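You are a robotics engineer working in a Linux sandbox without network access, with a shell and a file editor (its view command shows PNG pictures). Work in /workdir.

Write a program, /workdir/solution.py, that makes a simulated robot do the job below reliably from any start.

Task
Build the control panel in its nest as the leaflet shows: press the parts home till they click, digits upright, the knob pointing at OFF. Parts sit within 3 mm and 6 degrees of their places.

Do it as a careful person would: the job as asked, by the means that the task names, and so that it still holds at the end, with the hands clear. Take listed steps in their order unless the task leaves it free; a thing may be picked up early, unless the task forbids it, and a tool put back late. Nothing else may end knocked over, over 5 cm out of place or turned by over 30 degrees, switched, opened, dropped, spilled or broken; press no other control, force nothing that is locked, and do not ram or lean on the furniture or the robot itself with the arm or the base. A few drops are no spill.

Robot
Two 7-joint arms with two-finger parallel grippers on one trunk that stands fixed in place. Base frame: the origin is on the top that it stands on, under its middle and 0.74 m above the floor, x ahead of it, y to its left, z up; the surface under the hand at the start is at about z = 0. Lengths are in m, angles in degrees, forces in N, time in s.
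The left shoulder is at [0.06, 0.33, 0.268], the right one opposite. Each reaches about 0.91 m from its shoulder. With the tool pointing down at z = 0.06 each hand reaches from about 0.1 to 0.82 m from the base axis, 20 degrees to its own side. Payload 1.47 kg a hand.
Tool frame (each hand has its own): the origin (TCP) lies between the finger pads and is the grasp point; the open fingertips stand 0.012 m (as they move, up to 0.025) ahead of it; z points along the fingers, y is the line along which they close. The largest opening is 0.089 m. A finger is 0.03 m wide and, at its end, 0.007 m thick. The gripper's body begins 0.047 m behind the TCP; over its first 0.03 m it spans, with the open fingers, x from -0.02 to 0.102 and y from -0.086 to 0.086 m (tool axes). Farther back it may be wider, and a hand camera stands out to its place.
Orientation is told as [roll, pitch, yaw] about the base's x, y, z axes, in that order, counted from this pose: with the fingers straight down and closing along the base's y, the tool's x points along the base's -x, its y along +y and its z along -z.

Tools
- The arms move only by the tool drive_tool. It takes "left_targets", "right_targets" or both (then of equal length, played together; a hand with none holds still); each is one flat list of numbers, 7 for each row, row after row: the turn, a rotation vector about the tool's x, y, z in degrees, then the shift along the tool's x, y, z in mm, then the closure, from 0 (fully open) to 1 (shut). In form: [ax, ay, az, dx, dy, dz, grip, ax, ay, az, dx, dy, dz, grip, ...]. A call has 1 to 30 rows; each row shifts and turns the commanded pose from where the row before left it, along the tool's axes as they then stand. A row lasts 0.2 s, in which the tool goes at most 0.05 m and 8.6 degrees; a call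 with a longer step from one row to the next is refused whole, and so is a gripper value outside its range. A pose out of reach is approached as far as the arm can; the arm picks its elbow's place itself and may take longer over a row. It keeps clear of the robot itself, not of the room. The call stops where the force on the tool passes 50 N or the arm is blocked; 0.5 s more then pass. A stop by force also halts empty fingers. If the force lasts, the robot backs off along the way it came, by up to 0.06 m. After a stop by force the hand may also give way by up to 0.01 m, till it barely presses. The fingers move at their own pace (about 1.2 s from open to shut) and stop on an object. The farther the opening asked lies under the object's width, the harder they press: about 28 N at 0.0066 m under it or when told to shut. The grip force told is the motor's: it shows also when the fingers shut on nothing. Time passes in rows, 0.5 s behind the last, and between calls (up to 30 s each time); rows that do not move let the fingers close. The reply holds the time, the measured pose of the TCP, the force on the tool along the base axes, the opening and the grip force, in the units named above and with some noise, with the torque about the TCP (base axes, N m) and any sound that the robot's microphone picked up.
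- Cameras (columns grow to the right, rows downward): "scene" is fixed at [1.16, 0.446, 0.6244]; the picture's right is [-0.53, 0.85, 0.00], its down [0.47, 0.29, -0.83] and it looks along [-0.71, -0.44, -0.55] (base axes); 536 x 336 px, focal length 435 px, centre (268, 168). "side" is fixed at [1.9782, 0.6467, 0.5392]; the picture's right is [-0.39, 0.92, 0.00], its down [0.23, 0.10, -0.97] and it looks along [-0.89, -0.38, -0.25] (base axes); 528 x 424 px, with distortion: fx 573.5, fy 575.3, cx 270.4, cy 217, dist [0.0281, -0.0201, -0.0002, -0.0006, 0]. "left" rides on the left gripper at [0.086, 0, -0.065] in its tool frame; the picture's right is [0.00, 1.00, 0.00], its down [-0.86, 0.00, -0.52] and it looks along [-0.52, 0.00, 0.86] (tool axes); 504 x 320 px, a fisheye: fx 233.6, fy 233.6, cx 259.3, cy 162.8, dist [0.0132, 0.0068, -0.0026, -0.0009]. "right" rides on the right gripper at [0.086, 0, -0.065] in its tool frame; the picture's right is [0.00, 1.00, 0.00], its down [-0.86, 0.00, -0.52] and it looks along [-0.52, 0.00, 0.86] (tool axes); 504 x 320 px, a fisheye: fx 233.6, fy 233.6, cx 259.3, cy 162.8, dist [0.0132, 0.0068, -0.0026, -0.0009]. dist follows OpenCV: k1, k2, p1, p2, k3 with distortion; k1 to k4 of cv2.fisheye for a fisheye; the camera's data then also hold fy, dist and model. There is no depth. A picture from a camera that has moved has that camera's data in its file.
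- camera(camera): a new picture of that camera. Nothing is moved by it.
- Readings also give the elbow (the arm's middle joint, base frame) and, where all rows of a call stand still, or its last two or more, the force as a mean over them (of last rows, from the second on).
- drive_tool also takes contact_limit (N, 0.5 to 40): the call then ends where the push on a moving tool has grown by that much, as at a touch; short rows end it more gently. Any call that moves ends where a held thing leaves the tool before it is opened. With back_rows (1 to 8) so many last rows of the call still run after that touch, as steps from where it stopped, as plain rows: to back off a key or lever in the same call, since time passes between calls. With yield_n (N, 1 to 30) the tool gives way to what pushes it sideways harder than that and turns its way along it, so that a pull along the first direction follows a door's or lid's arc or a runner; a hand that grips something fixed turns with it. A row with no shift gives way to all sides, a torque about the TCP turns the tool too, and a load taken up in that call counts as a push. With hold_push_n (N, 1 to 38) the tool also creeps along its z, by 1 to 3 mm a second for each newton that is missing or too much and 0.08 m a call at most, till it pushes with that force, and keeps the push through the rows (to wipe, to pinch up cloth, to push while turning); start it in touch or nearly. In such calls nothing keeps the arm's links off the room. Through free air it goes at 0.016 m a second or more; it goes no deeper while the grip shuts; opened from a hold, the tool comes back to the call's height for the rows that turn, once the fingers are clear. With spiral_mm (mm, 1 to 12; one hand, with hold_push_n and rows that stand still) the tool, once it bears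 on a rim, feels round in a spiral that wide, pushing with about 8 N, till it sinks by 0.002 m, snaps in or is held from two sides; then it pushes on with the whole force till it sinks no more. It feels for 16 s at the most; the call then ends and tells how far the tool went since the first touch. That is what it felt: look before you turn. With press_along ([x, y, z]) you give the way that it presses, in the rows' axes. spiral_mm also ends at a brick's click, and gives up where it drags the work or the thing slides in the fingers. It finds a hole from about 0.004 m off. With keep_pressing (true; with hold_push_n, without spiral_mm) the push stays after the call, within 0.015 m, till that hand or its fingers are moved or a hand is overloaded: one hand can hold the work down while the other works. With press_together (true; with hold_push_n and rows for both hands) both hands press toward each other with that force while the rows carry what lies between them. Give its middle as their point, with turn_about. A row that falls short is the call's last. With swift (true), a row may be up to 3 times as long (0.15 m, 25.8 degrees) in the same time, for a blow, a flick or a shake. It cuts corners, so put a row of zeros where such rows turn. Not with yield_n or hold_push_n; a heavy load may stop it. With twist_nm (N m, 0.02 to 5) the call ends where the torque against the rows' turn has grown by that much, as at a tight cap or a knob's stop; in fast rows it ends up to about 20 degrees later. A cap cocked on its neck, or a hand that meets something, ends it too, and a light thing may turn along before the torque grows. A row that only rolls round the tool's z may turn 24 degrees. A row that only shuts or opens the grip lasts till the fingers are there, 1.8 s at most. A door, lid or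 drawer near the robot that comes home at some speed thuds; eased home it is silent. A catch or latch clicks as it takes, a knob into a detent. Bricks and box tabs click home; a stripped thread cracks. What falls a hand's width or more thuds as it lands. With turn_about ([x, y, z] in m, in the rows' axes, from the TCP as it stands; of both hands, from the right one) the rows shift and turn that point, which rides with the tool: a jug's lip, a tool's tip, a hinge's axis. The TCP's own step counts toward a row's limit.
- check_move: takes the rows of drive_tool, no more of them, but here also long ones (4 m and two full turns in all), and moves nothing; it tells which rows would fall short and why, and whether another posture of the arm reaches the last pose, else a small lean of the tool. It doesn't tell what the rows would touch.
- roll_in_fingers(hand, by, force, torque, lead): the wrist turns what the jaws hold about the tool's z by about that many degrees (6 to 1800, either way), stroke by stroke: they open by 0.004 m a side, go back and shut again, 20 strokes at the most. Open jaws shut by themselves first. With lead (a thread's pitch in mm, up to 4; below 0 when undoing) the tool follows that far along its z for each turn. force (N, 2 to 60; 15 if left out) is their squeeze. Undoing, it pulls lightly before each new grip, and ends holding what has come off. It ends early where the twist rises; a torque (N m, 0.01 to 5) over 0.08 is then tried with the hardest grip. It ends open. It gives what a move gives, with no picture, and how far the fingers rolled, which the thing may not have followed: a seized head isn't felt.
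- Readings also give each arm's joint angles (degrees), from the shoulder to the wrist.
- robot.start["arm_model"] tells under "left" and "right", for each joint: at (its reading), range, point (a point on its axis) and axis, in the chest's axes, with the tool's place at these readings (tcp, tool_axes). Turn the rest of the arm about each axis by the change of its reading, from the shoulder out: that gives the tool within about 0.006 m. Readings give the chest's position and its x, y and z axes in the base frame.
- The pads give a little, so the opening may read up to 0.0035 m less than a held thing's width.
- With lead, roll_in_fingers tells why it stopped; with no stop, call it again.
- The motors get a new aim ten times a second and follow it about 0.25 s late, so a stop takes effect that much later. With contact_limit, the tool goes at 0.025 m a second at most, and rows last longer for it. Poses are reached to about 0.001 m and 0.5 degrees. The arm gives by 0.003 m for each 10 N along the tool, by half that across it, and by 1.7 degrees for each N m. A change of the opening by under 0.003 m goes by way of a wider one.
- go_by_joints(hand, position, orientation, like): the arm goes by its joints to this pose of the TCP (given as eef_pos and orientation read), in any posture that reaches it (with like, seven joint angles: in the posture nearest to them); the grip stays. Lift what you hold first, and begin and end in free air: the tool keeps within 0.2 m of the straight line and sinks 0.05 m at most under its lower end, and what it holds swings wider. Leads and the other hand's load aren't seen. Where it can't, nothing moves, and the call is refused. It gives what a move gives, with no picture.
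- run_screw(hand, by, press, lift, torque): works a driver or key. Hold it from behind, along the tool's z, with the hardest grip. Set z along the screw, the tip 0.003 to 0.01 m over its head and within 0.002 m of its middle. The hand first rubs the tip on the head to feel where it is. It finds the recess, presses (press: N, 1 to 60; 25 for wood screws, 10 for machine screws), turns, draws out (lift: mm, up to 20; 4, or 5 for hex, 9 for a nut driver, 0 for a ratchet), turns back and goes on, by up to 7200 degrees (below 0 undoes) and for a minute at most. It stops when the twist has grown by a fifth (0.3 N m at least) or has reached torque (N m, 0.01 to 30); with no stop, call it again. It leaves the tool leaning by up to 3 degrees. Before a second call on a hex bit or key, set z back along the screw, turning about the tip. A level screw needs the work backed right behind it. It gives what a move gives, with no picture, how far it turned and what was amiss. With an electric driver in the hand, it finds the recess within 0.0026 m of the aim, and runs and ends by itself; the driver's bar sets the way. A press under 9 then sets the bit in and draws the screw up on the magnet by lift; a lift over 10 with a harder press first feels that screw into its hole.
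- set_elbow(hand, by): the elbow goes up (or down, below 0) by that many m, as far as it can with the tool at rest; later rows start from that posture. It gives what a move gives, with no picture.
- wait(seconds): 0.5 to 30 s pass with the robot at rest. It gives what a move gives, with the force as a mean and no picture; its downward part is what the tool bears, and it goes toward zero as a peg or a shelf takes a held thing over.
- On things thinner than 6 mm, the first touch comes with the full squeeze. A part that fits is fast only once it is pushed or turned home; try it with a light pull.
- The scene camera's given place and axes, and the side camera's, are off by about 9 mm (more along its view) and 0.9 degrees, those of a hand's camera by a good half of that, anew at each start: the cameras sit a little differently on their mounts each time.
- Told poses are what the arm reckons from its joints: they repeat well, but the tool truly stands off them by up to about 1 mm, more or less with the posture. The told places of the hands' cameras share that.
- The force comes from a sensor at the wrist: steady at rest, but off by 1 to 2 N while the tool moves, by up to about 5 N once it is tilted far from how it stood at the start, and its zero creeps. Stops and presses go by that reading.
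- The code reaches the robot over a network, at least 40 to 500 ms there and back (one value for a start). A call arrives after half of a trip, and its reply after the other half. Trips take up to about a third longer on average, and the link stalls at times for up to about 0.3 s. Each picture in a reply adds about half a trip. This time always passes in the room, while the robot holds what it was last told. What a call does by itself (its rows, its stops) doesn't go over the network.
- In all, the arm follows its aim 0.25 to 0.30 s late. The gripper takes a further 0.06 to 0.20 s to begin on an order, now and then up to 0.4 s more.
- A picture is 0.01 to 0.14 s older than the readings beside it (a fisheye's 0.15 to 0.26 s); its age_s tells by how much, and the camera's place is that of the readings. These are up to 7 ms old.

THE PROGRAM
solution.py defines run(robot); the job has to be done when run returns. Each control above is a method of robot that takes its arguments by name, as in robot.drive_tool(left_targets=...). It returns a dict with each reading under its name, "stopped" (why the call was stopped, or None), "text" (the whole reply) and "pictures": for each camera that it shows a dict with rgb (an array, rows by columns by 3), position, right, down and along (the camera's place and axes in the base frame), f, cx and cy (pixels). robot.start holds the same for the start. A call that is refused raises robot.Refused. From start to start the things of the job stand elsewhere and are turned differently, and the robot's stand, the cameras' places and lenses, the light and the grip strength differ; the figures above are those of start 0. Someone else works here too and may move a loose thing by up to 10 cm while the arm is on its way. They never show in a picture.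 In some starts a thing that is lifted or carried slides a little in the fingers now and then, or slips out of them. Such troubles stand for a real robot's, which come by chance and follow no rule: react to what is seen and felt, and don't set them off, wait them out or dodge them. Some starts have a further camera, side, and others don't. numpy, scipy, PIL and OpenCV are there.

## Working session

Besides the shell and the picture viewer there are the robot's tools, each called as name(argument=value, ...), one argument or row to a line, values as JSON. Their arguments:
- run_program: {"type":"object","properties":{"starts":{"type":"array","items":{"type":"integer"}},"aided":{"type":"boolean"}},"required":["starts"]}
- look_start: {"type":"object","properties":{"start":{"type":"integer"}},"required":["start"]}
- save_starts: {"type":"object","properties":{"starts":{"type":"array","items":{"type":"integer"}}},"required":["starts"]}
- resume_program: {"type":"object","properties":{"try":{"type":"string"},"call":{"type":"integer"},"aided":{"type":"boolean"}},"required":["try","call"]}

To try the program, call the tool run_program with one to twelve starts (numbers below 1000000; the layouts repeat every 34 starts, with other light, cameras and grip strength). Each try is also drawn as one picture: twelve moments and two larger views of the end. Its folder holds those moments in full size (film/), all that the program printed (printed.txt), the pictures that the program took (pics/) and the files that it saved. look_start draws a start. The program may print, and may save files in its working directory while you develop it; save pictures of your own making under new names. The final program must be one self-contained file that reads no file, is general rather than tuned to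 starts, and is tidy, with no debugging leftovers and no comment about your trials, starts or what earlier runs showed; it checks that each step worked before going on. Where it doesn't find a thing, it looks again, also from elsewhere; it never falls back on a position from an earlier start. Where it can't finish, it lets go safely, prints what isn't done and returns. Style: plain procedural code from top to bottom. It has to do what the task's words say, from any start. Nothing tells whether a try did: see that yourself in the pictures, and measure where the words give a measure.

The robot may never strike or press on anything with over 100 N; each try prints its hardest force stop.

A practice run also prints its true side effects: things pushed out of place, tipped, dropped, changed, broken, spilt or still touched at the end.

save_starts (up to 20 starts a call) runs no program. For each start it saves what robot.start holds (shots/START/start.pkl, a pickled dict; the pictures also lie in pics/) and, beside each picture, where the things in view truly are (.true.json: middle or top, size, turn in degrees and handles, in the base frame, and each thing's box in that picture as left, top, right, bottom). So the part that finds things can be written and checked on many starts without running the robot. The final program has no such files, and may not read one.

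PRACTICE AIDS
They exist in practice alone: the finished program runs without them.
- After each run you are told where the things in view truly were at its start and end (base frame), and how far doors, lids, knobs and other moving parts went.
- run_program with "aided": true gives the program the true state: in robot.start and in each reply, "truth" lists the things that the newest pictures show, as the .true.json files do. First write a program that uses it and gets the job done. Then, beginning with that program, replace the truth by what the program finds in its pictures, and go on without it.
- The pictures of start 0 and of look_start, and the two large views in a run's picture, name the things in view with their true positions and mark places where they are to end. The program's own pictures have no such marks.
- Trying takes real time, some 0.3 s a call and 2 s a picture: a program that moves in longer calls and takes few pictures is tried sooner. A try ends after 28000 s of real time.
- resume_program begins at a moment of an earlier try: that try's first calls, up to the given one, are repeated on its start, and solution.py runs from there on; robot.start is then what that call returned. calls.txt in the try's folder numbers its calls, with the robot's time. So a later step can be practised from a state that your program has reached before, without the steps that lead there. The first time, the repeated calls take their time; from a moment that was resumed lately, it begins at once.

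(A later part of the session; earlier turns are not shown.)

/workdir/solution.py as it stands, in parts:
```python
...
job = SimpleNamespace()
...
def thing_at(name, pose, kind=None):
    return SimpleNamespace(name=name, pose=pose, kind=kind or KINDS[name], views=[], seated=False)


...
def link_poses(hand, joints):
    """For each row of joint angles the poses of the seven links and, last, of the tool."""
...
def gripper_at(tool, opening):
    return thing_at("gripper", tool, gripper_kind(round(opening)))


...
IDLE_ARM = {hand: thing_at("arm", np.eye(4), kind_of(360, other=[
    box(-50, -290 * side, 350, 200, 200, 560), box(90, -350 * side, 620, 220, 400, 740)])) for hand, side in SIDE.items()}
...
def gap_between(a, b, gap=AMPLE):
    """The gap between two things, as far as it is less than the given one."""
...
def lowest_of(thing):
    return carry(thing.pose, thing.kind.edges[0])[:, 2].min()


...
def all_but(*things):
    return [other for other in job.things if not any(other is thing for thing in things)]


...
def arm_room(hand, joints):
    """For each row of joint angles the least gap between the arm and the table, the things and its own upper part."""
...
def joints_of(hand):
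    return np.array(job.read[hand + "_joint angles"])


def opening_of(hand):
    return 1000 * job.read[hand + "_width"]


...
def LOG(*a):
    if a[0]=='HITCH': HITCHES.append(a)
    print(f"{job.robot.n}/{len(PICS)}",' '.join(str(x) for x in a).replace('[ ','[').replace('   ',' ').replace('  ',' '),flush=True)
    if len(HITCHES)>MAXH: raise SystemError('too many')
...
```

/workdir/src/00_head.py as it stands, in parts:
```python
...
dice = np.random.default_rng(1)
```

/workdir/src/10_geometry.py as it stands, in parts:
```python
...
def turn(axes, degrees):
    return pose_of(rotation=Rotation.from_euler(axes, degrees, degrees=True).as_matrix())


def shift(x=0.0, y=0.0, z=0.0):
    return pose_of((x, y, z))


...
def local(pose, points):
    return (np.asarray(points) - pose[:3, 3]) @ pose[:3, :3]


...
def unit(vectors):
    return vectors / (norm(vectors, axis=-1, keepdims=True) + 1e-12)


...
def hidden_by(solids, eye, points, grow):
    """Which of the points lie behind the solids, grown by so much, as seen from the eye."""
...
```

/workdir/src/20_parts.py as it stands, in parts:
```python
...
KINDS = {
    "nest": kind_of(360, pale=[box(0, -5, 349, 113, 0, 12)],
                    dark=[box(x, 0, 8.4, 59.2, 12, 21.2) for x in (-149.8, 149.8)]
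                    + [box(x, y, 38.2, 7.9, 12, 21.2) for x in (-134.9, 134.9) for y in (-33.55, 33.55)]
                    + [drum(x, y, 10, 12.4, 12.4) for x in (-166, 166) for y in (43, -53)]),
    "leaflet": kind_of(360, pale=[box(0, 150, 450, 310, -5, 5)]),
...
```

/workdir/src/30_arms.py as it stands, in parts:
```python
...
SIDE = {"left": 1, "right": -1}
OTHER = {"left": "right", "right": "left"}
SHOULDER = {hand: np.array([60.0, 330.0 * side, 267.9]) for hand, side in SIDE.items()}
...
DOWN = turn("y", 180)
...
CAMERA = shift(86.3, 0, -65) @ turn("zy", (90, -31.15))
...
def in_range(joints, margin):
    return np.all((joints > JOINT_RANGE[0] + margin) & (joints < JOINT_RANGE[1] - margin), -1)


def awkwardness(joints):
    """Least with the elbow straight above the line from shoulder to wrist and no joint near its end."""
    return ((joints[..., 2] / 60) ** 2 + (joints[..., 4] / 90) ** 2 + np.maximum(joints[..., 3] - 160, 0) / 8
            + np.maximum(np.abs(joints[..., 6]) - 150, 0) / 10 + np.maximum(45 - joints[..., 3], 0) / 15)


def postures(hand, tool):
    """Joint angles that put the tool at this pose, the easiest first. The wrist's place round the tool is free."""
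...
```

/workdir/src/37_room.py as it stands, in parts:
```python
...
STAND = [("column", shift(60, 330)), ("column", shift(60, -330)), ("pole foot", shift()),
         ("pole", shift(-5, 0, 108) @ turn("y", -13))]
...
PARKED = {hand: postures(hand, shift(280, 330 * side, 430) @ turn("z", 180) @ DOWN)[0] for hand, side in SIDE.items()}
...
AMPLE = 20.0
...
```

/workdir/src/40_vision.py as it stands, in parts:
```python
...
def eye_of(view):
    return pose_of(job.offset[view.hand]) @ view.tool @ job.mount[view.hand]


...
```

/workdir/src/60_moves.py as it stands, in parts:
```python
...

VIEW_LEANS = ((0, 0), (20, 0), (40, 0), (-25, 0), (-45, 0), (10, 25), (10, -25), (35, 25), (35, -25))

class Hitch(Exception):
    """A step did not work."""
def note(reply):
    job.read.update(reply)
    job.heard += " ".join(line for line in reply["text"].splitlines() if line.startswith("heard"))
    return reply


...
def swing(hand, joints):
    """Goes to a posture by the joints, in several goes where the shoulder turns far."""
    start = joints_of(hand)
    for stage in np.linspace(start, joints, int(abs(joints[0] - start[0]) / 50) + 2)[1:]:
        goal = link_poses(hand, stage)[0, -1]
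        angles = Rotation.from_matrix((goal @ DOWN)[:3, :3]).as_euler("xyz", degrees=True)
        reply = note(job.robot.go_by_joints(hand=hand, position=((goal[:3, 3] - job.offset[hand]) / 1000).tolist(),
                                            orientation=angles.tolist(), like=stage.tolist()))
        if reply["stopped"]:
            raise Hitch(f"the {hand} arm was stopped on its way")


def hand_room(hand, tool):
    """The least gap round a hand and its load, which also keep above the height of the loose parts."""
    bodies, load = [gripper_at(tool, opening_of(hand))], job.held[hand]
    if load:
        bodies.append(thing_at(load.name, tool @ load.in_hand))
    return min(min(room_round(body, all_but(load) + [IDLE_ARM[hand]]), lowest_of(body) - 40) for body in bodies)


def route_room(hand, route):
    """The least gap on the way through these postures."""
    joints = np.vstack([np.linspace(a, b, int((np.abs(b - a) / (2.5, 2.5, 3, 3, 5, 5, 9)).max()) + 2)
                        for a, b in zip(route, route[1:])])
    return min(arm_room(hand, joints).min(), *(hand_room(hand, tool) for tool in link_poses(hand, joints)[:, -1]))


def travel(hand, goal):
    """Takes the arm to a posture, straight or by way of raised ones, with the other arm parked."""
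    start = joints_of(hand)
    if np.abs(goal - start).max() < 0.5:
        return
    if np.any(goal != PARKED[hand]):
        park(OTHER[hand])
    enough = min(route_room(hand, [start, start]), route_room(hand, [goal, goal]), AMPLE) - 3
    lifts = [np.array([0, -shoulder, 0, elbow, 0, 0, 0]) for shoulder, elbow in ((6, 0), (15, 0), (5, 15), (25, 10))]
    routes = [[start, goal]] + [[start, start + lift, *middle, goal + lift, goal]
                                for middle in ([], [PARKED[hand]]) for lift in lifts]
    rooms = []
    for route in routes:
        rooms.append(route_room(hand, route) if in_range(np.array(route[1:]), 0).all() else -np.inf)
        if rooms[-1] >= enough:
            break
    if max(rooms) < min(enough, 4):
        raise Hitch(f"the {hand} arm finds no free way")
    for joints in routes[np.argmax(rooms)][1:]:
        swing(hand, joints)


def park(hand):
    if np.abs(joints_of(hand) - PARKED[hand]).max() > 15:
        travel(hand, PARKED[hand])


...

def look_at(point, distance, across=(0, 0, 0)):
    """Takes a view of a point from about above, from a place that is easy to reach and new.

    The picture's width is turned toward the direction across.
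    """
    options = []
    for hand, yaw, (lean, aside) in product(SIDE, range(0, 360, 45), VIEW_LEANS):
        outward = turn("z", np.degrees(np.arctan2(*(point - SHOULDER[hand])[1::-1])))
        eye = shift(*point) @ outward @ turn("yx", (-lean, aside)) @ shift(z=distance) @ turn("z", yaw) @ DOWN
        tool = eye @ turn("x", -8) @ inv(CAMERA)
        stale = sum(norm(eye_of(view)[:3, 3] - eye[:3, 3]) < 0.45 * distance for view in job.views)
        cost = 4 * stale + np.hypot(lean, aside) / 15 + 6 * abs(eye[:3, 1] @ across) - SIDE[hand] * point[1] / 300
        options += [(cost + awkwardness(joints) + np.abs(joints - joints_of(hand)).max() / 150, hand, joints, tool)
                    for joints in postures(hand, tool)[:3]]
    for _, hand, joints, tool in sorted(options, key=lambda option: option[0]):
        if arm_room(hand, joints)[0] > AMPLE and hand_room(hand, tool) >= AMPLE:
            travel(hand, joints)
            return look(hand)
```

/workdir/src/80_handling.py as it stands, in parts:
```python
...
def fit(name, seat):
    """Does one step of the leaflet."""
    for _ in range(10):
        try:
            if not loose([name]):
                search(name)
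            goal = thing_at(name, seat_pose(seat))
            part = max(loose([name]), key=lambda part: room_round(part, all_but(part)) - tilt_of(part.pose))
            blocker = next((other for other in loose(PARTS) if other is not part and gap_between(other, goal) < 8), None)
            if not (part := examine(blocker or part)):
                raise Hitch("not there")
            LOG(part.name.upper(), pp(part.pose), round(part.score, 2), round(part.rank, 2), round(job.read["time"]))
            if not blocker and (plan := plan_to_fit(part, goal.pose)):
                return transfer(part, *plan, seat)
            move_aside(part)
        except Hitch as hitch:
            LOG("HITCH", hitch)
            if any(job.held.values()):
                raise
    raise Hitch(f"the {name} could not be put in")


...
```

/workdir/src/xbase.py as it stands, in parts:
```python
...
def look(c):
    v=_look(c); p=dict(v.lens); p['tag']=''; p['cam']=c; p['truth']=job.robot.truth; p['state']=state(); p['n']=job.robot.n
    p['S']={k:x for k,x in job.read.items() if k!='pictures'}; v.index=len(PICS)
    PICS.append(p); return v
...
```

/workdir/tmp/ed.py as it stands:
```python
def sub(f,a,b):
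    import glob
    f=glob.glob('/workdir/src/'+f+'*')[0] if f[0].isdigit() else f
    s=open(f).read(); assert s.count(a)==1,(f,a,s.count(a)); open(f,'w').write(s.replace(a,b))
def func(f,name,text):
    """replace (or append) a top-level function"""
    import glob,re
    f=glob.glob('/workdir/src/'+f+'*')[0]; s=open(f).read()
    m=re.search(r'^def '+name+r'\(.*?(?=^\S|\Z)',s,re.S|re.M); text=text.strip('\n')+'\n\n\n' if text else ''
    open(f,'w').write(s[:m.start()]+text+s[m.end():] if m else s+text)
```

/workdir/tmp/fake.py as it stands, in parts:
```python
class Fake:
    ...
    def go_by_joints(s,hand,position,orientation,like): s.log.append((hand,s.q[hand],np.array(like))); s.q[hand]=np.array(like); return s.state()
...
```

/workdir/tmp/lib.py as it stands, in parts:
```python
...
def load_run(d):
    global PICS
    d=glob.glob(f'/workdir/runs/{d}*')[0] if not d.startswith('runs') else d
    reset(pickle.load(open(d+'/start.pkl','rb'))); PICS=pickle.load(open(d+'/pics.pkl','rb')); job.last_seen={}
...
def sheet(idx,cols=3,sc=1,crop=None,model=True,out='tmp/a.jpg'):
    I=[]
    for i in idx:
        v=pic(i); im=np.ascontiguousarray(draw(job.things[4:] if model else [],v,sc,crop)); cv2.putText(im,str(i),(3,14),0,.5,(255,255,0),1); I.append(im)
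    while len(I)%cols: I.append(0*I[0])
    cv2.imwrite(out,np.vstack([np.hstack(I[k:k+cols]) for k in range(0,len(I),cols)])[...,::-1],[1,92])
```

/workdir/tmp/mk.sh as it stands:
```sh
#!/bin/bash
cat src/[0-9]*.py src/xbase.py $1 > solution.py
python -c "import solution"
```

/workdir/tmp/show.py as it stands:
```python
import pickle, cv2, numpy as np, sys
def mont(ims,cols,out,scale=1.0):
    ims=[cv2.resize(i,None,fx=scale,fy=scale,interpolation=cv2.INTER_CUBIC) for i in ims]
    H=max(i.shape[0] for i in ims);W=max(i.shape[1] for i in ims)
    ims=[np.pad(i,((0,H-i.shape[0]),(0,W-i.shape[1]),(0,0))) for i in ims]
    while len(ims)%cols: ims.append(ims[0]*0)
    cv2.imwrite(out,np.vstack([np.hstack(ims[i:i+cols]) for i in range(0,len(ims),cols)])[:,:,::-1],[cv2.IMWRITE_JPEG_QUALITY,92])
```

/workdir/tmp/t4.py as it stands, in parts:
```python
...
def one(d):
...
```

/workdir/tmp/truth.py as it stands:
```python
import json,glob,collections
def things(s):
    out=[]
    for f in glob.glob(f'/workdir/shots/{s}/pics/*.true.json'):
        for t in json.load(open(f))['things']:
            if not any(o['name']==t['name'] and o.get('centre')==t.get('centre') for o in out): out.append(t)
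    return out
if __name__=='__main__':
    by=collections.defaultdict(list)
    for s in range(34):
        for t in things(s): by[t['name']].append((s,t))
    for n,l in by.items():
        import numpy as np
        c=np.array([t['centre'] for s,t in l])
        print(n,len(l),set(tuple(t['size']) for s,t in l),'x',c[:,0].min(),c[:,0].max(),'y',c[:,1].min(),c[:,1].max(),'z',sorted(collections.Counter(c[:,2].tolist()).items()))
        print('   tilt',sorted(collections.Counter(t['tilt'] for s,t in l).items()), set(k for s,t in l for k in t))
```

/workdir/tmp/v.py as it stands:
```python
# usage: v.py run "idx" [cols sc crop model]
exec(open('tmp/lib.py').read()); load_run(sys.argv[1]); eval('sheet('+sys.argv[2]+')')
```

run_program(
  starts=[28],
  aided=true,
)

```text
start 28: the program ran to its end; ended at 192 s after 83 calls; force stops 0; side effects: none; picture: runs/021_start28/film.png
truly, at the start (base frame, m): panel housing middle [0.509, 0.117, 0.015], turned 178.0 degrees; circuit board middle [0.589, -0.126, 0.033], turned 104.0 degrees; light ring middle [0.766, 0.118, 0.013], turned -2.0 degrees; relay middle [0.728, -0.209, 0.009], turned 9.0 degrees; relay middle [0.755, -0.04, 0.009], turned -83.0 degrees; display module middle [0.84, 0.205, 0.01], turned -2.0 degrees; buzzer middle [0.535, 0.248, 0.009], turned -4.0 degrees; fascia middle [0.251, -0.087, 0.016], turned 168.0 degrees; red power button middle [0.271, 0.131, 0.009], turned -90.0 degrees; grey option button middle [0.444, -0.199, 0.009], turned -154.0 degrees; grey option button middle [0.458, 0.208, 0.009], turned 12.0 degrees; grey option button middle [0.257, 0.172, 0.009], turned -29.0 degrees; grey option button middle [0.32, 0.156, 0.009], turned 89.0 degrees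; grey option button middle [0.552, 0.201, 0.009], turned -116.0 degrees; green start button middle [0.194, 0.135, 0.009], turned -24.0 degrees; display window middle [0.172, 0.187, 0.006], turned -155.0 degrees
truly, at the end (base frame, m): panel housing middle [0.509, 0.117, 0.015], turned 178.0 degrees; circuit board middle [0.589, -0.126, 0.033], turned 104.0 degrees; light ring middle [0.766, 0.118, 0.013], turned -2.0 degrees; relay middle [0.728, -0.209, 0.009], turned 9.0 degrees; relay middle [0.755, -0.04, 0.009], turned -83.0 degrees; display module middle [0.84, 0.205, 0.01], turned -2.0 degrees; buzzer middle [0.535, 0.248, 0.009], turned -4.0 degrees; fascia middle [0.251, -0.087, 0.016], turned 168.0 degrees; red power button middle [0.271, 0.131, 0.009], turned -90.0 degrees; grey option button middle [0.444, -0.199, 0.009], turned -154.0 degrees; grey option button middle [0.458, 0.208, 0.009], turned 12.0 degrees; grey option button middle [0.257, 0.172, 0.009], turned -29.0 degrees; grey option button middle [0.32, 0.156, 0.009], turned 89.0 degrees; grey option button middle [0.552, 0.201, 0.009], turned -116.0 degrees; green start button middle [0.194, 0.135, 0.009], turned -24.0 degrees; display window middle [0.172, 0.187, 0.006], turned -155.0 degrees
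65/19 BOARD [588.5 -126.3 12.2] yaw 104.3 tilt 0.1 0.76 0 151
65/19 HITCH no hand can get at the board
71/21 BOARD [588.6 -126.2 11.9] yaw 104.4 tilt 0.1 0.77 0 165
71/21 HITCH no hand can get at the board
77/23 BOARD [588.7 -126.1 12.2] yaw 104.3 tilt 0.6 0.75 0 178
77/23 HITCH no hand can get at the board
83/25 BOARD [588.7 -126.3 11.9] yaw 104.4 tilt 0.1 0.75 0 192
83/25 HITCH no hand can get at the board
Traceback (most recent call last):
  File "solution.py", line 1212, in fit
    move_aside(part)
    ~~~~~~~~~~^^^^^^
  File "solution.py", line 1192, in move_aside
    raise Hitch(f"no hand can get at the {part.name}")
<run_path>.Hitch: no hand can get at the board

During handling of the above exception, another exception occurred:

Traceback (most recent call last):
  File "solution.py", line 1225, in run
    fit(name, seat)
    ~~~^^^^^^^^^^^^
  File "solution.py", line 1214, in fit
    LOG("HITCH", hitch)
    ~~~^^^^^^^^^^^^^^^^
  File "solution.py", line 1239, in LOG
    if len(HITCHES)>MAXH: raise SystemError('too many')
                          ^^^^^^^^^^^^^^^^^^^^^^^^^^^^^
SystemError: too many
cpu 92
```

```bash
cd /workdir; cat runs/021*/printed.txt | cut -c1-170 | head -110
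```

```text
65/19 BOARD [588.5 -126.3 12.2] yaw 104.3 tilt 0.1 0.76 0 151
65/19 HITCH no hand can get at the board
71/21 BOARD [588.6 -126.2 11.9] yaw 104.4 tilt 0.1 0.77 0 165
71/21 HITCH no hand can get at the board
77/23 BOARD [588.7 -126.1 12.2] yaw 104.3 tilt 0.6 0.75 0 178
77/23 HITCH no hand can get at the board
83/25 BOARD [588.7 -126.3 11.9] yaw 104.4 tilt 0.1 0.75 0 192
83/25 HITCH no hand can get at the board
Traceback (most recent call last):
  File "solution.py", line 1212, in fit
    move_aside(part)
    ~~~~~~~~~~^^^^^^
  File "solution.py", line 1192, in move_aside
    raise Hitch(f"no hand can get at the {part.name}")
<run_path>.Hitch: no hand can get at the board

During handling of the above exception, another exception occurred:

Traceback (most recent call last):
  File "solution.py", line 1225, in run
    fit(name, seat)
    ~~~^^^^^^^^^^^^
  File "solution.py", line 1214, in fit
    LOG("HITCH", hitch)
    ~~~^^^^^^^^^^^^^^^^
  File "solution.py", line 1239, in LOG
    if len(HITCHES)>MAXH: raise SystemError('too many')
                          ^^^^^^^^^^^^^^^^^^^^^^^^^^^^^
SystemError: too many
cpu 92
```

```bash
cd /workdir
cat > tmp/t5.py <<'EOF'
__name__='x'
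exec(open('tmp/t4.py').read())
_t=travel
def why(h,q):
    T=link_poses(h,q)[0,-1]; G=gripper_at(T,opening_of(h)); L=job.held[h]
    c=[(gap_between(b,t),b.name+'/'+t.name) for t in all_but(L)+[IDLE_ARM[h]] for b in [G]+([thing_at(L.name,T@L.in_hand)] if L else [])]+[(lowest_of(G)-40,'low'),(arm_room(h,q[None])[0],'arm')]
    return min(c)
def travel(h,g):
    try: _t(h,g)
    except Hitch:
        q=joints_of(h); print(h,q.round(),g.round(),[f"{a:.0f}{b}" for a,b in (why(h,x) for x in np.linspace(q,g,7))]); raise
one('runs/018_start33'); one('runs/018_start16')
EOF
timeout 500 python tmp/t5.py | cut -c1-330
```

```text
left [  0. -44.  -0. 119.  -0. 105.  -0.] [ 56.  37.  26.  89. -22.  70.  75.] ['20gripper/arm', '20gripper/arm', '20gripper/arm', '20gripper/arm', '20gripper/arm', '2arm', '14gripper/arm']
right [ -0. -44.   0. 119.   0. 105.   0.] [ 69.  36.   2.  89.  15.  67. -58.] ['20gripper/arm', '20gripper/arm', '20gripper/arm', '20gripper/arm', '20gripper/arm', '20gripper/arm', '20gripper/arm']
left [  0. -44.  -0. 119.  -0. 105.  -0.] [ 88. -47.  45. 173.  20.  49. 146.] ['20gripper/arm', '20gripper/arm', '20gripper/arm', '20gripper/arm', '20gripper/arm', '-6gripper/pole', '20gripper/arm']
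33 109 [ring 0>0 t30 0+0 2s] HITCH the left arm finds no free way [grey 0>0 t15 1+0 17s] [gree 0>0 t15 1+0 6s] HITCH the right arm finds no free way HITCH the left arm finds no free way
right [ -0. -44.   0. 119.   0. 105.   0.] [ 68.  36.   2.  89.  15.  67. -58.] ['20gripper/arm', '20gripper/arm', '20gripper/arm', '20gripper/arm', '20gripper/arm', '20gripper/arm', '20gripper/arm']
left [  0. -44.  -0. 119.  -0. 105.  -0.] [ 68.  38.   1.  85.  15.  68. -58.] ['20gripper/arm', '20gripper/arm', '20gripper/arm', '20gripper/arm', '20gripper/arm', '20gripper/arm', '20gripper/arm']
16 111 [hous 1>0 t15 4+0 2s] [rela 0>0 t15 2+0 2s] HITCH the right arm finds no free way [rela 0>0 t30 0+0 1s] HITCH the left arm finds no free way
```

```bash
cd /workdir && cat > tmp/p.py <<'EOF'
exec(open('tmp/ed.py').read())
func('60','route_room','''
def is_free(hand, a, b, ends):
    """Whether the way between two postures has ample room. Near the ends (posture, room) of a route less will do."""
    joints = np.linspace(a, b, int((np.abs(b - a) / JOINT_STEP).max()) + 2)
    needed = np.min([np.minimum(room - 2 + (np.abs(joints - end) / JOINT_STEP).max(1), AMPLE - 4) for end, room in ends], 0)
    return (np.all(arm_room(hand, joints) > needed)
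            and all(hand_room(hand, tool) > need for tool, need in zip(link_poses(hand, joints)[:, -1], needed)))


def route_between(hand, start, goal):
    """Postures that lead freely from start to goal. Where need be, random branches grow from both till they meet."""
    ends = [(end, min(arm_room(hand, end)[0], hand_room(hand, link_poses(hand, end)[0, -1]))) for end in (start, goal)]
    trees, route = ([[start]], [[goal]]), [start, goal] * int(is_free(hand, start, goal, ends))
    for attempt in range(1500):
        if route:
            break
        own, other = trees[attempt % 2], trees[1 - attempt % 2]
        branch = own[dice.integers(len(own))]
        twig = (branch[-1] + (other[0][0] - branch[-1]) * dice.uniform(0, 0.7, 7) * (1, 0.3, 1, 1, 1, 1, 1)
                + dice.normal((0, -2, 0, 0, 0, 0, 0), 3) * JOINT_STEP)
        if in_range(twig, 5) and is_free(hand, twig, branch[-1], ends):
            own.append(branch + [twig])
            nearest = min(other, key=lambda branch: norm((branch[-1] - twig) / JOINT_STEP))
            if is_free(hand, nearest[-1], twig, ends):
                route = (own[-1] + nearest[::-1])[::-1 if attempt % 2 else 1]
    for index in range(len(route) - 2, 0, -1):
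        if is_free(hand, route[index - 1], route[index + 1], ends):
            del route[index]
    return route[1:]
''')
func('60','travel','''
def travel(hand, goal):
    """Takes the arm to a posture, with the other arm parked."""
    if np.any(goal != PARKED[hand]):
        park(OTHER[hand])
    if not (route := route_between(hand, joints_of(hand), goal)):
        raise Hitch(f"the {hand} arm finds no free way")
    for joints in route:
        swing(hand, joints)
''')
sub('60','VIEW_LEANS = ((0, 0), (20, 0), (40, 0), (-25, 0), (-45, 0), (10, 25), (10, -25), (35, 25), (35, -25))','''JOINT_STEP = np.array([2.5, 2.5, 3, 3, 5, 5, 9])
VIEW_LEANS = [(0, 0)] + list(product((25, 50), range(0, 360, 45)))''')
func('60','look_at','''
def look_at(point, distance, across=(0, 0, 0)):
    """Takes a view of a point from about above, from a place that is easy to reach and new.

    The picture's width is turned toward the direction across.
    """
    options, earlier = [], np.reshape([eye_of(view)[:3, 3] for view in job.views], (-1, 3))
    for hand, yaw, (lean, bearing), farther in product(SIDE, range(0, 360, 45), VIEW_LEANS, (0, 70)):
        bearing += np.degrees(np.arctan2(*(point - SHOULDER[hand])[1::-1]))
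        eye = shift(*point) @ turn("yz", (lean, bearing)) @ shift(z=distance + farther) @ turn("z", yaw) @ DOWN
        tool = eye @ turn("x", -8) @ inv(CAMERA)
        cost = (4 * np.sum(unit(point - earlier) @ eye[:3, 2] > 0.92) + lean / 15 + farther / 25
                + 6 * abs(eye[:3, 1] @ across) - SIDE[hand] * point[1] / 300)
        options += [(cost + awkwardness(joints) + np.abs(joints - joints_of(hand)).max() / 100, hand, joints, eye)
                    for joints in postures(hand, tool)[:2]]
    for _, hand, joints, eye in sorted(options, key=lambda option: option[0]):
        blocked = any(hidden_by(KINDS[name].solids, local(pose, eye[:3, 3]), local(pose, [point]), 0) for name, pose in STAND)
        if not blocked and arm_room(hand, joints)[0] > AMPLE and hand_room(hand, link_poses(hand, joints)[0, -1]) >= AMPLE:
            travel(hand, joints)
            return look(hand)
''')
sub('60','''        reply = note(job.robot.go_by_joints(hand=hand, position=((goal[:3, 3] - job.offset[hand]) / 1000).tolist(),
                                            orientation=angles.tolist(), like=stage.tolist()))
        if reply["stopped"]:''','''        note(job.robot.go_by_joints(hand=hand, position=((goal[:3, 3] - job.offset[hand]) / 1000).tolist(),
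                                    orientation=angles.tolist(), like=stage.tolist()))
        if job.read["stopped"]:''')
sub('80','except Hitch as hitch:','except (Hitch, job.robot.Refused) as hitch:')
EOF
python tmp/p.py; tmp/mk.sh; time timeout 570 python tmp/t4.py | cut -c1-400
```

```text
22 119 [rela 0>0 t15 0+0 1s] [rela 0>0 t45 0+0 1s] [disp 0>0 t15 0+0 1s] [ring 0>0 t45 0+0 3s] [grey 0>0 t15 1+0 8s] ?grey button
8 126 [rela 0>0 t45 0+0 1s] [disp 0>0 t15 0+0 1s] [grey 0>0 t15 1+0 23s] [grey 0>0 t30 1+0 13s]
9 117 [boar 0>0 t0 0+0 1s] [buzz 0>0 t30 0+0 2s] [rela 0>0 t15 0+0 1s] [ring 0>0 t15 0+0 1s]
10 116 [boar 0>0 t0 0+0 1s] [rela 0>0 t30 0+0 1s] [gree 90>0 t30 0+0 1s]
16 123 [hous 1>0 t15 4+1 3s] [rela 0>0 t15 2+0 3s] [rela 0>0 t30 0+0 2s]
21 153 [buzz 0>0 t15 0+0 1s] [grey 180>120 t0 0+0 1s] [grey 90>0 t30 0+0 1s] [gree 90>90 t0 2+0 2s] [gree 90>0 t30 0+0 1s] [wind 0>0 t30 1+0 3s]
24 147 [boar 13>0 t13 0+0 1s] [buzz 0>0 t15 0+0 1s] [rela 0>0 t15 0+0 1s] [ring 0>0 t15 0+0 1s] [grey 180>120 t0 0+0 1s] [grey 90>0 t60 0+0 1s] [gree 0>0 t15 1+0 6s]
28 129 [boar 0>0 t0 0+0 1s] [rela 0>0 t15 0+0 1s] [disp 0>0 t15 0+0 1s] [ring 0>0 t15 0+0 1s] [wind 0>0 t15 1+0 2s]
26 183 [rela 0>0 t15 1+0 2s] [rela 0>0 t15 0+0 2s] [disp 0>0 t15 1+0 2s] [disp 0>0 t15 0+1 1s] [disp 0>0 t15 0+0 1s] [disp 0>0 t15 0+0 1s] [disp 0>0 t15 0+0 1s] [ring 0>0 t30 0+0 4s] [grey 0>0 t15 1+0 9s] [grey 0>0 t15 1+0 4s] [grey 0>0 t15 1+0 13s] STUCK green button (1s) ?green button [wind 0>0 t15 1+0 2s]
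33 119 [ring 0>0 t30 0+0 2s] [grey 0>0 t15 1+0 20s] [gree 0>0 t15 1+0 8s]
real	3m42.702s
user	6m40.114s
sys	0m0.664s
```

run_program(
  starts=[28,33],
  aided=true,
)

```text
start 28: the program ran to its end; ended at 426 s after 219 calls; force stops 0; side effects: none; picture: runs/022_start28/film.png
truly, at the start (base frame, m): panel housing middle [0.509, 0.117, 0.015], turned 178.0 degrees; circuit board middle [0.589, -0.126, 0.033], turned 104.0 degrees; light ring middle [0.766, 0.118, 0.013], turned -2.0 degrees; relay middle [0.728, -0.209, 0.009], turned 9.0 degrees; relay middle [0.755, -0.04, 0.009], turned -83.0 degrees; display module middle [0.84, 0.205, 0.01], turned -2.0 degrees; buzzer middle [0.535, 0.248, 0.009], turned -4.0 degrees; fascia middle [0.251, -0.087, 0.016], turned 168.0 degrees; red power button middle [0.271, 0.131, 0.009], turned -90.0 degrees; grey option button middle [0.444, -0.199, 0.009], turned -154.0 degrees; grey option button middle [0.458, 0.208, 0.009], turned 12.0 degrees; grey option button middle [0.257, 0.172, 0.009], turned -29.0 degrees; grey option button middle [0.32, 0.156, 0.009], turned 89.0 degrees; grey option button middle [0.552, 0.201, 0.009], turned -116.0 degrees; green start button middle [0.194, 0.135, 0.009], turned -24.0 degrees; display window middle [0.172, 0.187, 0.006], turned -155.0 degrees
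truly, at the end (base frame, m): panel housing middle [0.519, 0.0, 0.027], turned 0.0 degrees; circuit board middle [0.519, 0.001, 0.04], turned 180.0 degrees; light ring middle [0.766, 0.118, 0.013], turned -2.0 degrees; relay middle [0.728, -0.209, 0.009], turned 9.0 degrees; relay middle [0.755, -0.04, 0.009], turned -83.0 degrees; display module middle [0.84, 0.205, 0.01], turned -2.0 degrees; buzzer middle [0.405, 0.145, 0.009], turned 54.0 degrees; fascia middle [0.251, -0.087, 0.016], turned 168.0 degrees; red power button middle [0.271, 0.131, 0.009], turned -90.0 degrees; grey option button middle [0.444, -0.199, 0.009], turned -154.0 degrees; grey option button middle [0.458, 0.208, 0.009], turned 12.0 degrees; grey option button middle [0.257, 0.172, 0.009], turned -29.0 degrees; grey option button middle [0.32, 0.156, 0.009], turned 89.0 degrees; grey option button middle [0.552, 0.201, 0.009], turned -116.0 degrees; green start button middle [0.194, 0.135, 0.009], turned -24.0 degrees; display window middle [0.172, 0.187, 0.006], turned -155.0 degrees
8/23 HOUSING [508.9 116.9 0.1] yaw -1.8 tilt 0.4 0.73 0 186
92/24  hover [0.8 0.4 -0.1 -0.2 0. -0.1] [0.73]
97/24  grip [0.2 -0.5 -0.8 0.1 -0.4 -0.2] 0.0
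101/25  in hand [-0.3 0.2 -0.2 0. -0.3 -0. ] [0.61]
103/25  base [0. 0. 0.] touch [-0.8 -0.1 5.2] [-1.2, -0.5, -0.1] 
104/25  press [-0.7 -1. -0.2] [-0.8, -0.3, 4.4] stopped in row 5 (right hand): it sank and bears again, or is held from two sides; the commanded pose is now the measured one
108/26  seated [0.8 -0.8 1.2 -0.6 -0.3 0.1] [0.69] 
114/28 BOARD [553.5 -222.6 0. ] yaw -164.2 tilt 0.1 0.75 0 236
118/29  hover [0.7 -0.2 0.4 -0.2 -0.2 0.1] [0.83]
123/29  grip [-0.4 -0.4 0.8 0.2 -0.1 -0.3] 0.0
127/30  in hand [-0.1 -0.1 -0.3 0. 0. 0.1] [0.82]
131/30  base [-0.6 0.2 0.1] touch [0.4 0.1 -0.8] [-0.4, -0.5, 1.2] 
132/30  press [0.4 1.2 -2.1] [-1.2, -1.8, 1.3] stopped in row 5 (right hand): it sank and bears again, or is held from two sides; the commanded pose is now the measured one
136/31  seated [0.2 1. -0.7 1.1 0.5 0.1] [0.66] 
143/33 BUZZER [533.9 247.2 17. ] yaw -94.0 tilt 180.0 0.79 1.53 297
143/33 MOVE buzzer left [533.5 241.2 31. ] yaw -94.0 tilt 180.0 -> [421.5 144. 26.7] yaw 180.0 tilt 120.0
147/34  hover [0. 1.1 -0. 0. -0. -0. ] [0.72]
152/34  grip [-0. -0.1 0.3 -0.1 0. -0. ] -0.1
157/35  in hand [0.1 -0.1 0.1 0. -3.5 0. ] [0.66]
159/35  laid [0.1 0. -0.4 -0.2 0.2 -0.4] [-0.8, 0.6, -0.3]
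168/37 BUZZER [414.7 144. 7. ] yaw -100.5 tilt 90.0 0.7 1.52 339
168/37 MOVE buzzer right [395.8 147.5 30.4] yaw 169.5 tilt 150.0 -> [388.4 160.6 26.5] yaw -45.0 tilt 120.0
174/38  hover [1.6 0. -0. -0. -0. 0.3] [0.64]
179/38  grip [-0.6 0.5 0. 0. 0.1 0.2] -0.1
184/39  in hand [-0.2 0.4 0. -0. 1.1 -0. ] [0.64]
186/39  laid [-0.7 -0.1 0.2 0.1 0.3 -0. ] [0.1, -0.3, 0.6]
196/41 HITCH not there
204/43 HITCH not there
211/45 HITCH not there
219/47 HITCH not there
Traceback (most recent call last):
  File "solution.py", line 1231, in fit
    raise Hitch("not there")
<run_path>.Hitch: not there

During handling of the above exception, another exception occurred:

Traceback (most recent call last):
  File "solution.py", line 1248, in run
    fit(name, seat)
    ~~~^^^^^^^^^^^^
  File "solution.py", line 1237, in fit
    LOG("HITCH", hitch)
    ~~~^^^^^^^^^^^^^^^^
  File "solution.py", line 1263, in LOG
    if len(HITCHES)>MAXH: raise SystemError('too many')
                          ^^^^^^^^^^^^^^^^^^^^^^^^^^^^^
SystemError: too many
cpu 84 {'go_by': (67, 196), 'wait': (47, 53), 'camer': (47, 93), 'drive': (58, 164)}

start 33: the program ran to its end; ended at 853 s after 476 calls; force stops 0; side effects: none; picture: runs/022_start33/film.png
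truly, at the start (base frame, m): panel housing middle [0.419, 0.127, 0.015], turned 180.0 degrees; circuit board middle [0.544, -0.128, 0.033], turned -173.0 degrees; light ring middle [0.838, 0.013, 0.013], turned -147.0 degrees; relay middle [0.655, 0.019, 0.009], turned -92.0 degrees; relay middle [0.63, 0.099, 0.009], turned -133.0 degrees; display module middle [0.532, -0.225, 0.01], turned 52.0 degrees; buzzer middle [0.568, -0.06, 0.009], turned -101.0 degrees; fascia middle [0.209, -0.189, 0.011], turned -14.0 degrees; red power button middle [0.026, 0.123, 0.009], turned -148.0 degrees; grey option button middle [0.229, -0.015, 0.009], turned 29.0 degrees; grey option button middle [0.35, -0.071, 0.007], turned -2.0 degrees; grey option button middle [0.318, 0.072, 0.009], turned -91.0 degrees; grey option button middle [0.239, 0.136, 0.009], turned -19.0 degrees; grey option button middle [0.263, 0.271, 0.009], turned 92.0 degrees; green start button middle [0.161, 0.234, 0.009], turned -159.0 degrees; display window middle [0.351, 0.246, 0.006], turned 33.0 degrees
truly, at the end (base frame, m): panel housing middle [0.42, 0.0, 0.027], turned 0.0 degrees; circuit board middle [0.42, 0.0, 0.04], turned 180.0 degrees; light ring middle [0.492, 0.0, 0.035], turned -23.0 degrees; relay middle [0.538, -0.011, 0.033], turned 0.0 degrees; relay middle [0.3, -0.011, 0.033], turned 0.0 degrees; display module middle [0.38, -0.011, 0.034], turned -180.0 degrees; buzzer middle [0.332, -0.011, 0.033], turned 79.0 degrees; fascia middle [0.42, 0.0, 0.042], turned 180.0 degrees; red power button middle [0.026, 0.123, 0.009], turned -148.0 degrees; grey option button middle [0.392, 0.016, 0.049], turned 28.0 degrees; grey option button middle [0.391, -0.174, 0.009],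 turned -8.0 degrees; grey option button middle [0.266, 0.123, 0.007], turned -134.0 degrees; grey option button middle [0.444, 0.016, 0.049], turned 19.0 degrees; grey option button middle [0.418, 0.016, 0.049], turned -69.0 degrees; green start button middle [0.161, 0.234, 0.009], turned -159.0 degrees; display window middle [0.351, 0.246, 0.006], turned 33.0 degrees
 [-0.3 0.7 0.2] [-0.4, -0.4, 1.4] 
411/79  press [-0.4 0.2 -1.1] [-0.2, 0.1, 1.3] heard: snap stopped in row 5 (right hand): it sank and bears again, or is held from two sides; the commanded pose is now the measured one
415/80  seated [-0.9 0.3 -0. 0. 0. 0. ] [0.49] heard: snap
421/82 GREY BUTTON [348.1 -69.3 0. ] yaw 91.0 tilt 0.0 0.51 1.23 764
425/83  hover [-0.1 -0.1 0. -0. 0. -0. ] [0.37]
429/83  grip [0.6 0.1 1.6 0. -0. -0.3] -7.3
431/83 HITCH the fingers did not close on the grey button
437/85 GREY BUTTON [347.6 -63. 7. ] yaw 0.9 tilt 90.0 0.47 1.19 787
437/85 MOVE grey button left [347.7 -70. 26.3] yaw 90.9 tilt 180.0 -> [436.9 -125.5 26.3] yaw 15.0 tilt 180.0
443/86  hover [-0.2 0. -0. 0. 0. -0.4] [0.5]
448/86  grip [0.5 -0.7 0. -0.4 -0.1 -0.1] -0.3
452/87  in hand [-0.8 0.4 -0.1 0. 2.9 1. ] [0.22]
454/87  laid [0.1 -0.1 11.5 -0.1 0. 0.2] [-0.1, -0.4, 0.5]
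462/89 GREY BUTTON [318.4 71.6 -0. ] yaw -91.4 tilt 0.0 0.58 1.28 827
469/90  hover [-0.7 0.1 -0. -0. -0. -0. ] [0.55]
474/90  grip [-0.3 -0.2 0.8 -0.2 0.4 -0.4] 0.1
476/90 HITCH the grey button slipped out of the fingers
Traceback (most recent call last):
  File "solution.py", line 1157, in bring_over
    travel(put.hand, put.joints)
    ~~~~~~^^^^^^^^^^^^^^^^^^^^^^
  File "solution.py", line 821, in travel
    swing(hand, joints)
    ~~~~~^^^^^^^^^^^^^^
  File "solution.py", line 773, in swing
    raise Hitch(f"the {hand} arm was stopped on its way")
<run_path>.Hitch: the right arm was stopped on its way

During handling of the above exception, another exception occurred:

Traceback (most recent call last):
  File "solution.py", line 1167, in lay_down
    bring_over(part, put)
    ~~~~~~~~~~^^^^^^^^^^^
  File "solution.py", line 1156, in bring_over
    check_grip(part, put)
    ~~~~~~~~~~^^^^^^^^^^^
  File "solution.py", line 1151, in check_grip
    raise Hitch(f"the {part.name} slipped out of the fingers")
<run_path>.Hitch: the grey button slipped out of the fingers

During handling of the above exception, another exception occurred:

Traceback (most recent call last):
  File "solution.py", line 1248, in run
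    fit(name, seat)
    ~~~^^^^^^^^^^^^
  File "solution.py", line 1237, in fit
    LOG("HITCH", hitch)
    ~~~^^^^^^^^^^^^^^^^
  File "solution.py", line 1263, in LOG
    if len(HITCHES)>MAXH: raise SystemError('too many')
                          ^^^^^^^^^^^^^^^^^^^^^^^^^^^^^
SystemError: too many
cpu 111 {'go_by': (121, 351), 'wait': (90, 100), 'camer': (90, 156), 'drive': (175, 480)}
```

```bash
cd /workdir; cat runs/022_start28/printed.txt | cut -c1-150 | head -90
```

```text
66/19 BOARD [588.8 -126.4 12.3] yaw 104.3 tilt 6.4 0.81 0 149
66/19 MOVE board right [581.8 -146.4 45.2] yaw -75.7 tilt 173.6 -> [574. -228.2 34. ] yaw 15.0 tilt 180.0
70/20  hover [-0.1 0.3 -0.3 -0.1 1.6 -0.1] [0.57]
74/20  grip [-0.5 -0.1 0.6 0. -0.2 0.1] 0.9
78/21  in hand [-0.3 0.3 -0.2 -0. -0.1 -0.4] [0.57]
80/21  laid [-0.2 0.2 2. -0.1 0. 0.1] [0.1, -0.5, 1.5]
88/23 HOUSING [508.9 116.9 0.1] yaw -1.8 tilt 0.4 0.73 0 186
92/24  hover [0.8 0.4 -0.1 -0.2 0. -0.1] [0.73]
97/24  grip [0.2 -0.5 -0.8 0.1 -0.4 -0.2] 0.0
101/25  in hand [-0.3 0.2 -0.2 0. -0.3 -0. ] [0.61]
103/25  base [0. 0. 0.] touch [-0.8 -0.1 5.2] [-1.2, -0.5, -0.1] 
104/25  press [-0.7 -1. -0.2] [-0.8, -0.3, 4.4] stopped in row 5 (right hand): it sank and bears again, or is held from two sides; the commanded pose 
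108/26  seated [0.8 -0.8 1.2 -0.6 -0.3 0.1] [0.69] 
114/28 BOARD [553.5 -222.6 0. ] yaw -164.2 tilt 0.1 0.75 0 236
118/29  hover [0.7 -0.2 0.4 -0.2 -0.2 0.1] [0.83]
123/29  grip [-0.4 -0.4 0.8 0.2 -0.1 -0.3] 0.0
127/30  in hand [-0.1 -0.1 -0.3 0. 0. 0.1] [0.82]
131/30  base [-0.6 0.2 0.1] touch [0.4 0.1 -0.8] [-0.4, -0.5, 1.2] 
132/30  press [0.4 1.2 -2.1] [-1.2, -1.8, 1.3] stopped in row 5 (right hand): it sank and bears again, or is held from two sides; the commanded pose i
136/31  seated [0.2 1. -0.7 1.1 0.5 0.1] [0.66] 
143/33 BUZZER [533.9 247.2 17. ] yaw -94.0 tilt 180.0 0.79 1.53 297
143/33 MOVE buzzer left [533.5 241.2 31. ] yaw -94.0 tilt 180.0 -> [421.5 144. 26.7] yaw 180.0 tilt 120.0
147/34  hover [0. 1.1 -0. 0. -0. -0. ] [0.72]
152/34  grip [-0. -0.1 0.3 -0.1 0. -0. ] -0.1
157/35  in hand [0.1 -0.1 0.1 0. -3.5 0. ] [0.66]
159/35  laid [0.1 0. -0.4 -0.2 0.2 -0.4] [-0.8, 0.6, -0.3]
168/37 BUZZER [414.7 144. 7. ] yaw -100.5 tilt 90.0 0.7 1.52 339
168/37 MOVE buzzer right [395.8 147.5 30.4] yaw 169.5 tilt 150.0 -> [388.4 160.6 26.5] yaw -45.0 tilt 120.0
174/38  hover [1.6 0. -0. -0. -0. 0.3] [0.64]
179/38  grip [-0.6 0.5 0. 0. 0.1 0.2] -0.1
184/39  in hand [-0.2 0.4 0. -0. 1.1 -0. ] [0.64]
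186/39  laid [-0.7 -0.1 0.2 0.1 0.3 -0. ] [0.1, -0.3, 0.6]
196/41 HITCH not there
204/43 HITCH not there
211/45 HITCH not there
219/47 HITCH not there
Traceback (most recent call last):
  File "solution.py", line 1231, in fit
    raise Hitch("not there")
<run_path>.Hitch: not there

During handling of the above exception, another exception occurred:

Traceback (most recent call last):
  File "solution.py", line 1248, in run
    fit(name, seat)
    ~~~^^^^^^^^^^^^
  File "solution.py", line 1237, in fit
    LOG("HITCH", hitch)
    ~~~^^^^^^^^^^^^^^^^
  File "solution.py", line 1263, in LOG
    if len(HITCHES)>MAXH: raise SystemError('too many')
                          ^^^^^^^^^^^^^^^^^^^^^^^^^^^^^
SystemError: too many
cpu 84 {'go_by': (67, 196), 'wait': (47, 53), 'camer': (47, 93), 'drive': (58, 164)}
```

```bash
cd /workdir && grep -v -e hover -e '  grip' runs/022_start33/printed.txt | sed 's/stopped in row.*//; s/heard: //g' | cut -c1-110 | head -72; tail -n 32 runs/022_start33/trace.txt | grep -e contact -e stopped | cut -c1-330; python - <<'EOF'
exec(open('tmp/lib.py').read())
print([t for t in TR.things(28) if 'board' in t['name']])
load_run('022_start28'); sheet([31,32,39,40],4,3,(200,80,320,180),False,'tmp/a.jpg')
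load_run('022_start33'); sheet([80,81,83,84,87,88,82,85],4,3,(200,90,320,190),True,'tmp/b.jpg')
cv2.imwrite('tmp/a.jpg',np.vstack([cv2.imread('tmp/a.jpg'),cv2.imread('tmp/b.jpg')]))
EOF
```

```text
66/19 HOUSING [419.5 127.2 -0.1] yaw -0.0 tilt 0.2 0.69 0 144
77/21  in hand [-0.5 0.3 -0.4 0. -0.4 0.1] [0.65]
81/21  base [0. 0. 0.] touch [0.2 0.5 0.6] [0.0, 0.1, 0.4] 
82/21  press [-0.9 -0.1 -0.8] [-0.2, -0.4, 0.9] 
86/22  seated [0.1 -0.3 -0.1 0.3 0.1 -0.3] [0.69] 
93/24 BOARD [543.9 -127.6 12.1] yaw -173.4 tilt 0.3 0.73 0 200
106/26  in hand [-0.1 0. -0.2 0. -0. 0. ] [0.79]
110/26  base [-0.1 0.4 0.1] touch [0.7 -0.3 0.6] [-0.8, 0.0, 0.7] 
111/26  press [1.5 1.4 -0.6] [-3.4, 1.2, 13.6] None
115/27  seated [0.8 1.2 0.4 0.7 -0.1 0.2] [0.7] 
122/29 BUZZER [568.6 -60.5 -0. ] yaw -166.7 tilt 0.0 0.76 1.51 262
134/31  in hand [0.9 0.2 0.1 -0. 1.7 0. ] [0.46]
136/31  base [0.2 -0.1 -0. ] touch [-0.2 -0.9 1.6] [0.8, -2.5, -0.2] snap
140/32  seated [-0.5 0.6 -0. -0. 0. 0. ] [0.62] snap
149/34 RELAY [630.4 99.3 0. ] yaw -132.0 tilt 0.0 0.7 1.23 309
161/36  in hand [-0.2 0.6 0.1 0. -0. -0.1] [0.7]
164/36  base [-0.3 -0. 0.1] touch [-0. -0.3 0.1] [0.9, -2.7, 0.4] snap
168/37  seated [-0.5 -0.3 0. -0. 0. 0.2] [0.78] snap
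175/39 RELAY [654.7 18.4 0. ] yaw -91.9 tilt 0.0 0.66 1.17 349
189/41  in hand [-0.1 0.5 0.1 0. 1.7 0.2] [0.7]
193/41  base [-0.3 0.3 -0.1] touch [-0.2 -0.9 -0. ] [-0.1, -0.3, 0.8] snap
197/42  seated [-0.1 0.4 0. -0. 0. 0.6] [0.77] snap
204/44 DISPLAY [532.1 -225. -0. ] yaw 51.8 tilt 0.0 0.66 1.5 394
217/46  in hand [-0.3 0. 0.1 -0. -0.4 0.1] [0.8]
221/46  base [0. -0.3 0.1] touch [0.2 -0.8 0.3] [-0.3, -1.2, -1.5] snap
225/47  seated [0.7 0.6 -0. -0. 0. 0.3] [0.71] snap
231/49 RING [837.7 12.3 -0. ] yaw -17.8 tilt 0.0 0.91 1.61 432
231/49 MOVE ring left [826.4 15.9 34. ] yaw -17.8 tilt 150.0 -> [409.2 158.9 34. ] yaw -150.0 tilt 150.0
245/51  in hand [-1. 0.4 0.5 0. -0.5 0. ] [0.61]
247/51  laid [0.1 0.1 -0.8 0.4 0.1 -0. ] [-0.3, 0.3, -0.5]
255/53 RING [399.4 152.6 -0. ] yaw -77.3 tilt 0.0 0.81 1.46 471
268/55  in hand [-0.2 0.3 0.4 0. -0. -0. ] [0.56]
270/55  base [0. 0.6 -0.1] touch [0.4 0.1 -0.7] [-0.4, -0.5, 0.9] 
271/55  press [-1.5 -3.5 -1.8] [-2.4, 3.6, 9.4] None
275/56  seated [-0.8 -0.9 -0. 0. -0. -0. ] [0.67] 
282/58 FASCIA [209. -187.6 5.5] yaw -13.8 tilt 12.0 0.92 0 529
294/59 HITCH the fascia slipped out of the fingers
295/59 HITCH the left arm was stopped on its way
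306/62 FASCIA [207.5 -198.7 0.2] yaw -13.5 tilt 0.5 0.93 0 573
321/64  in hand [-0.1 0.4 0.1 0. -0.1 -0. ] [0.74]
323/64  base [0. 0. 0.] touch [1. -0.1 4.9] [0.2, -0.7, -1.8] 
324/64  press [0.4 -0.7 -0.1] [0.2, -0.2, 0.4] snap 
328/65  seated [-0.1 -1.2 0.2 -0.9 -0. -0.3] [0.85] snap
334/67 GREY BUTTON [239.5 136.8 -0. ] yaw 141.1 tilt 0.0 0.61 1.24 626
348/69  in hand [0.3 -0.2 0.1 0. -0. 0. ] [0.23]
352/69  base [-0.2 -0.7 0.1] touch [-0.4 0.8 0.4] [-0.2, -0.1, 1.1] 
353/69  press [-0.2 1. -0.8] [0.0, 0.3, 0.9] snap 
357/70  seated [0.5 -0.1 -0. 0. -0. -0. ] [0.65] snap
364/72 GREY BUTTON [263.9 271.5 0. ] yaw 100.2 tilt 0.0 0.69 1.45 673
378/74  in hand [-0.2 0. 0. -0. -2.6 0. ] [0.25]
381/74  base [-0.6 0.2 -0. ] touch [0.1 0.1 0.2] [-0.9, 0.2, 1.2] 
382/74  press [0.6 0.4 -0.8] [-0.3, 0.1, 0.5] snap 
386/75  seated [1.4 -0.2 -0. -0. -0. -0. ] [0.55] snap
392/77 GREY BUTTON [228.7 -15. 0. ] yaw -73.8 tilt 0.0 0.63 1.33 721
406/79  in hand [0.7 0.1 0. 0. 1.7 0. ] [0.24]
410/79  base [0.8 0.6 -0. ] touch [-0.3 0.7 0.2] [-0.4, -0.4, 1.4] 
411/79  press [-0.4 0.2 -1.1] [-0.2, 0.1, 1.3] snap 
415/80  seated [-0.9 0.3 -0. 0. 0. 0. ] [0.49] snap
421/82 GREY BUTTON [348.1 -69.3 0. ] yaw 91.0 tilt 0.0 0.51 1.23 764
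431/83 HITCH the fingers did not close on the grey button
437/85 GREY BUTTON [347.6 -63. 7. ] yaw 0.9 tilt 90.0 0.47 1.19 787
437/85 MOVE grey button left [347.7 -70. 26.3] yaw 90.9 tilt 180.0 -> [436.9 -125.5 26.3] yaw 15.0 tilt 180.0
452/87  in hand [-0.8 0.4 -0.1 0. 2.9 1. ] [0.22]
454/87  laid [0.1 -0.1 11.5 -0.1 0. 0.2] [-0.1, -0.4, 0.5]
462/89 GREY BUTTON [318.4 71.6 -0. ] yaw -91.4 tilt 0.0 0.58 1.28 827
476/90 HITCH the grey button slipped out of the fingers
Traceback (most recent call last):
  File "solution.py", line 1157, in bring_over
    travel(put.hand, put.joints)
    ~~~~~~^^^^^^^^^^^^^^^^^^^^^^
  File "solution.py", line 821, in travel
    swing(hand, joints)
447 drive l {'contact_limit': 6} [347.9 -70.7  26. ] [-0.2, 0.0, -89.5] w 30.0 F [0.1, 0.2, 0.0] [ 54  23   1 123   0  34 145]  
454 drive l {'contact_limit': 3} [ 437.9 -124.9   37.9] [0.2, -3.4, -163.9] w 13.7 F [-0.1, -0.4, 0.5] [47 38  2 96  2 47 64] stopped in row 9 (left hand): the force on the tool changed by as much as was asked; the commanded pose now lies on the row's line, as far along as the tool got 
473 drive r {'contact_limit': 6} [317.8  80.5  35.8] [0.4, 0.2, 88.7] w 24.4 F [-0.2, 0.2, 0.4] [ 56  21   2 125  -1  34 150]  
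476 go_by r {} [352.4  23.7 136.5] [-0.1, -0.2, 168.1] w 5.9 F [-0.5, 0.0, 0.2] [ 44   5   7 127   0  48  63] stopped (right hand): the held thing left the tool; the commanded pose is now the measured one 
[{'name': 'circuit board', 'centre': [0.589, -0.126, 0.033], 'size': [0.283, 0.051, 0.041], 'yaw': 104.0, 'tilt': 0, 'foot_top_z': [0.012, 0.053], 'box': [110, 224, 242, 250]}]
```

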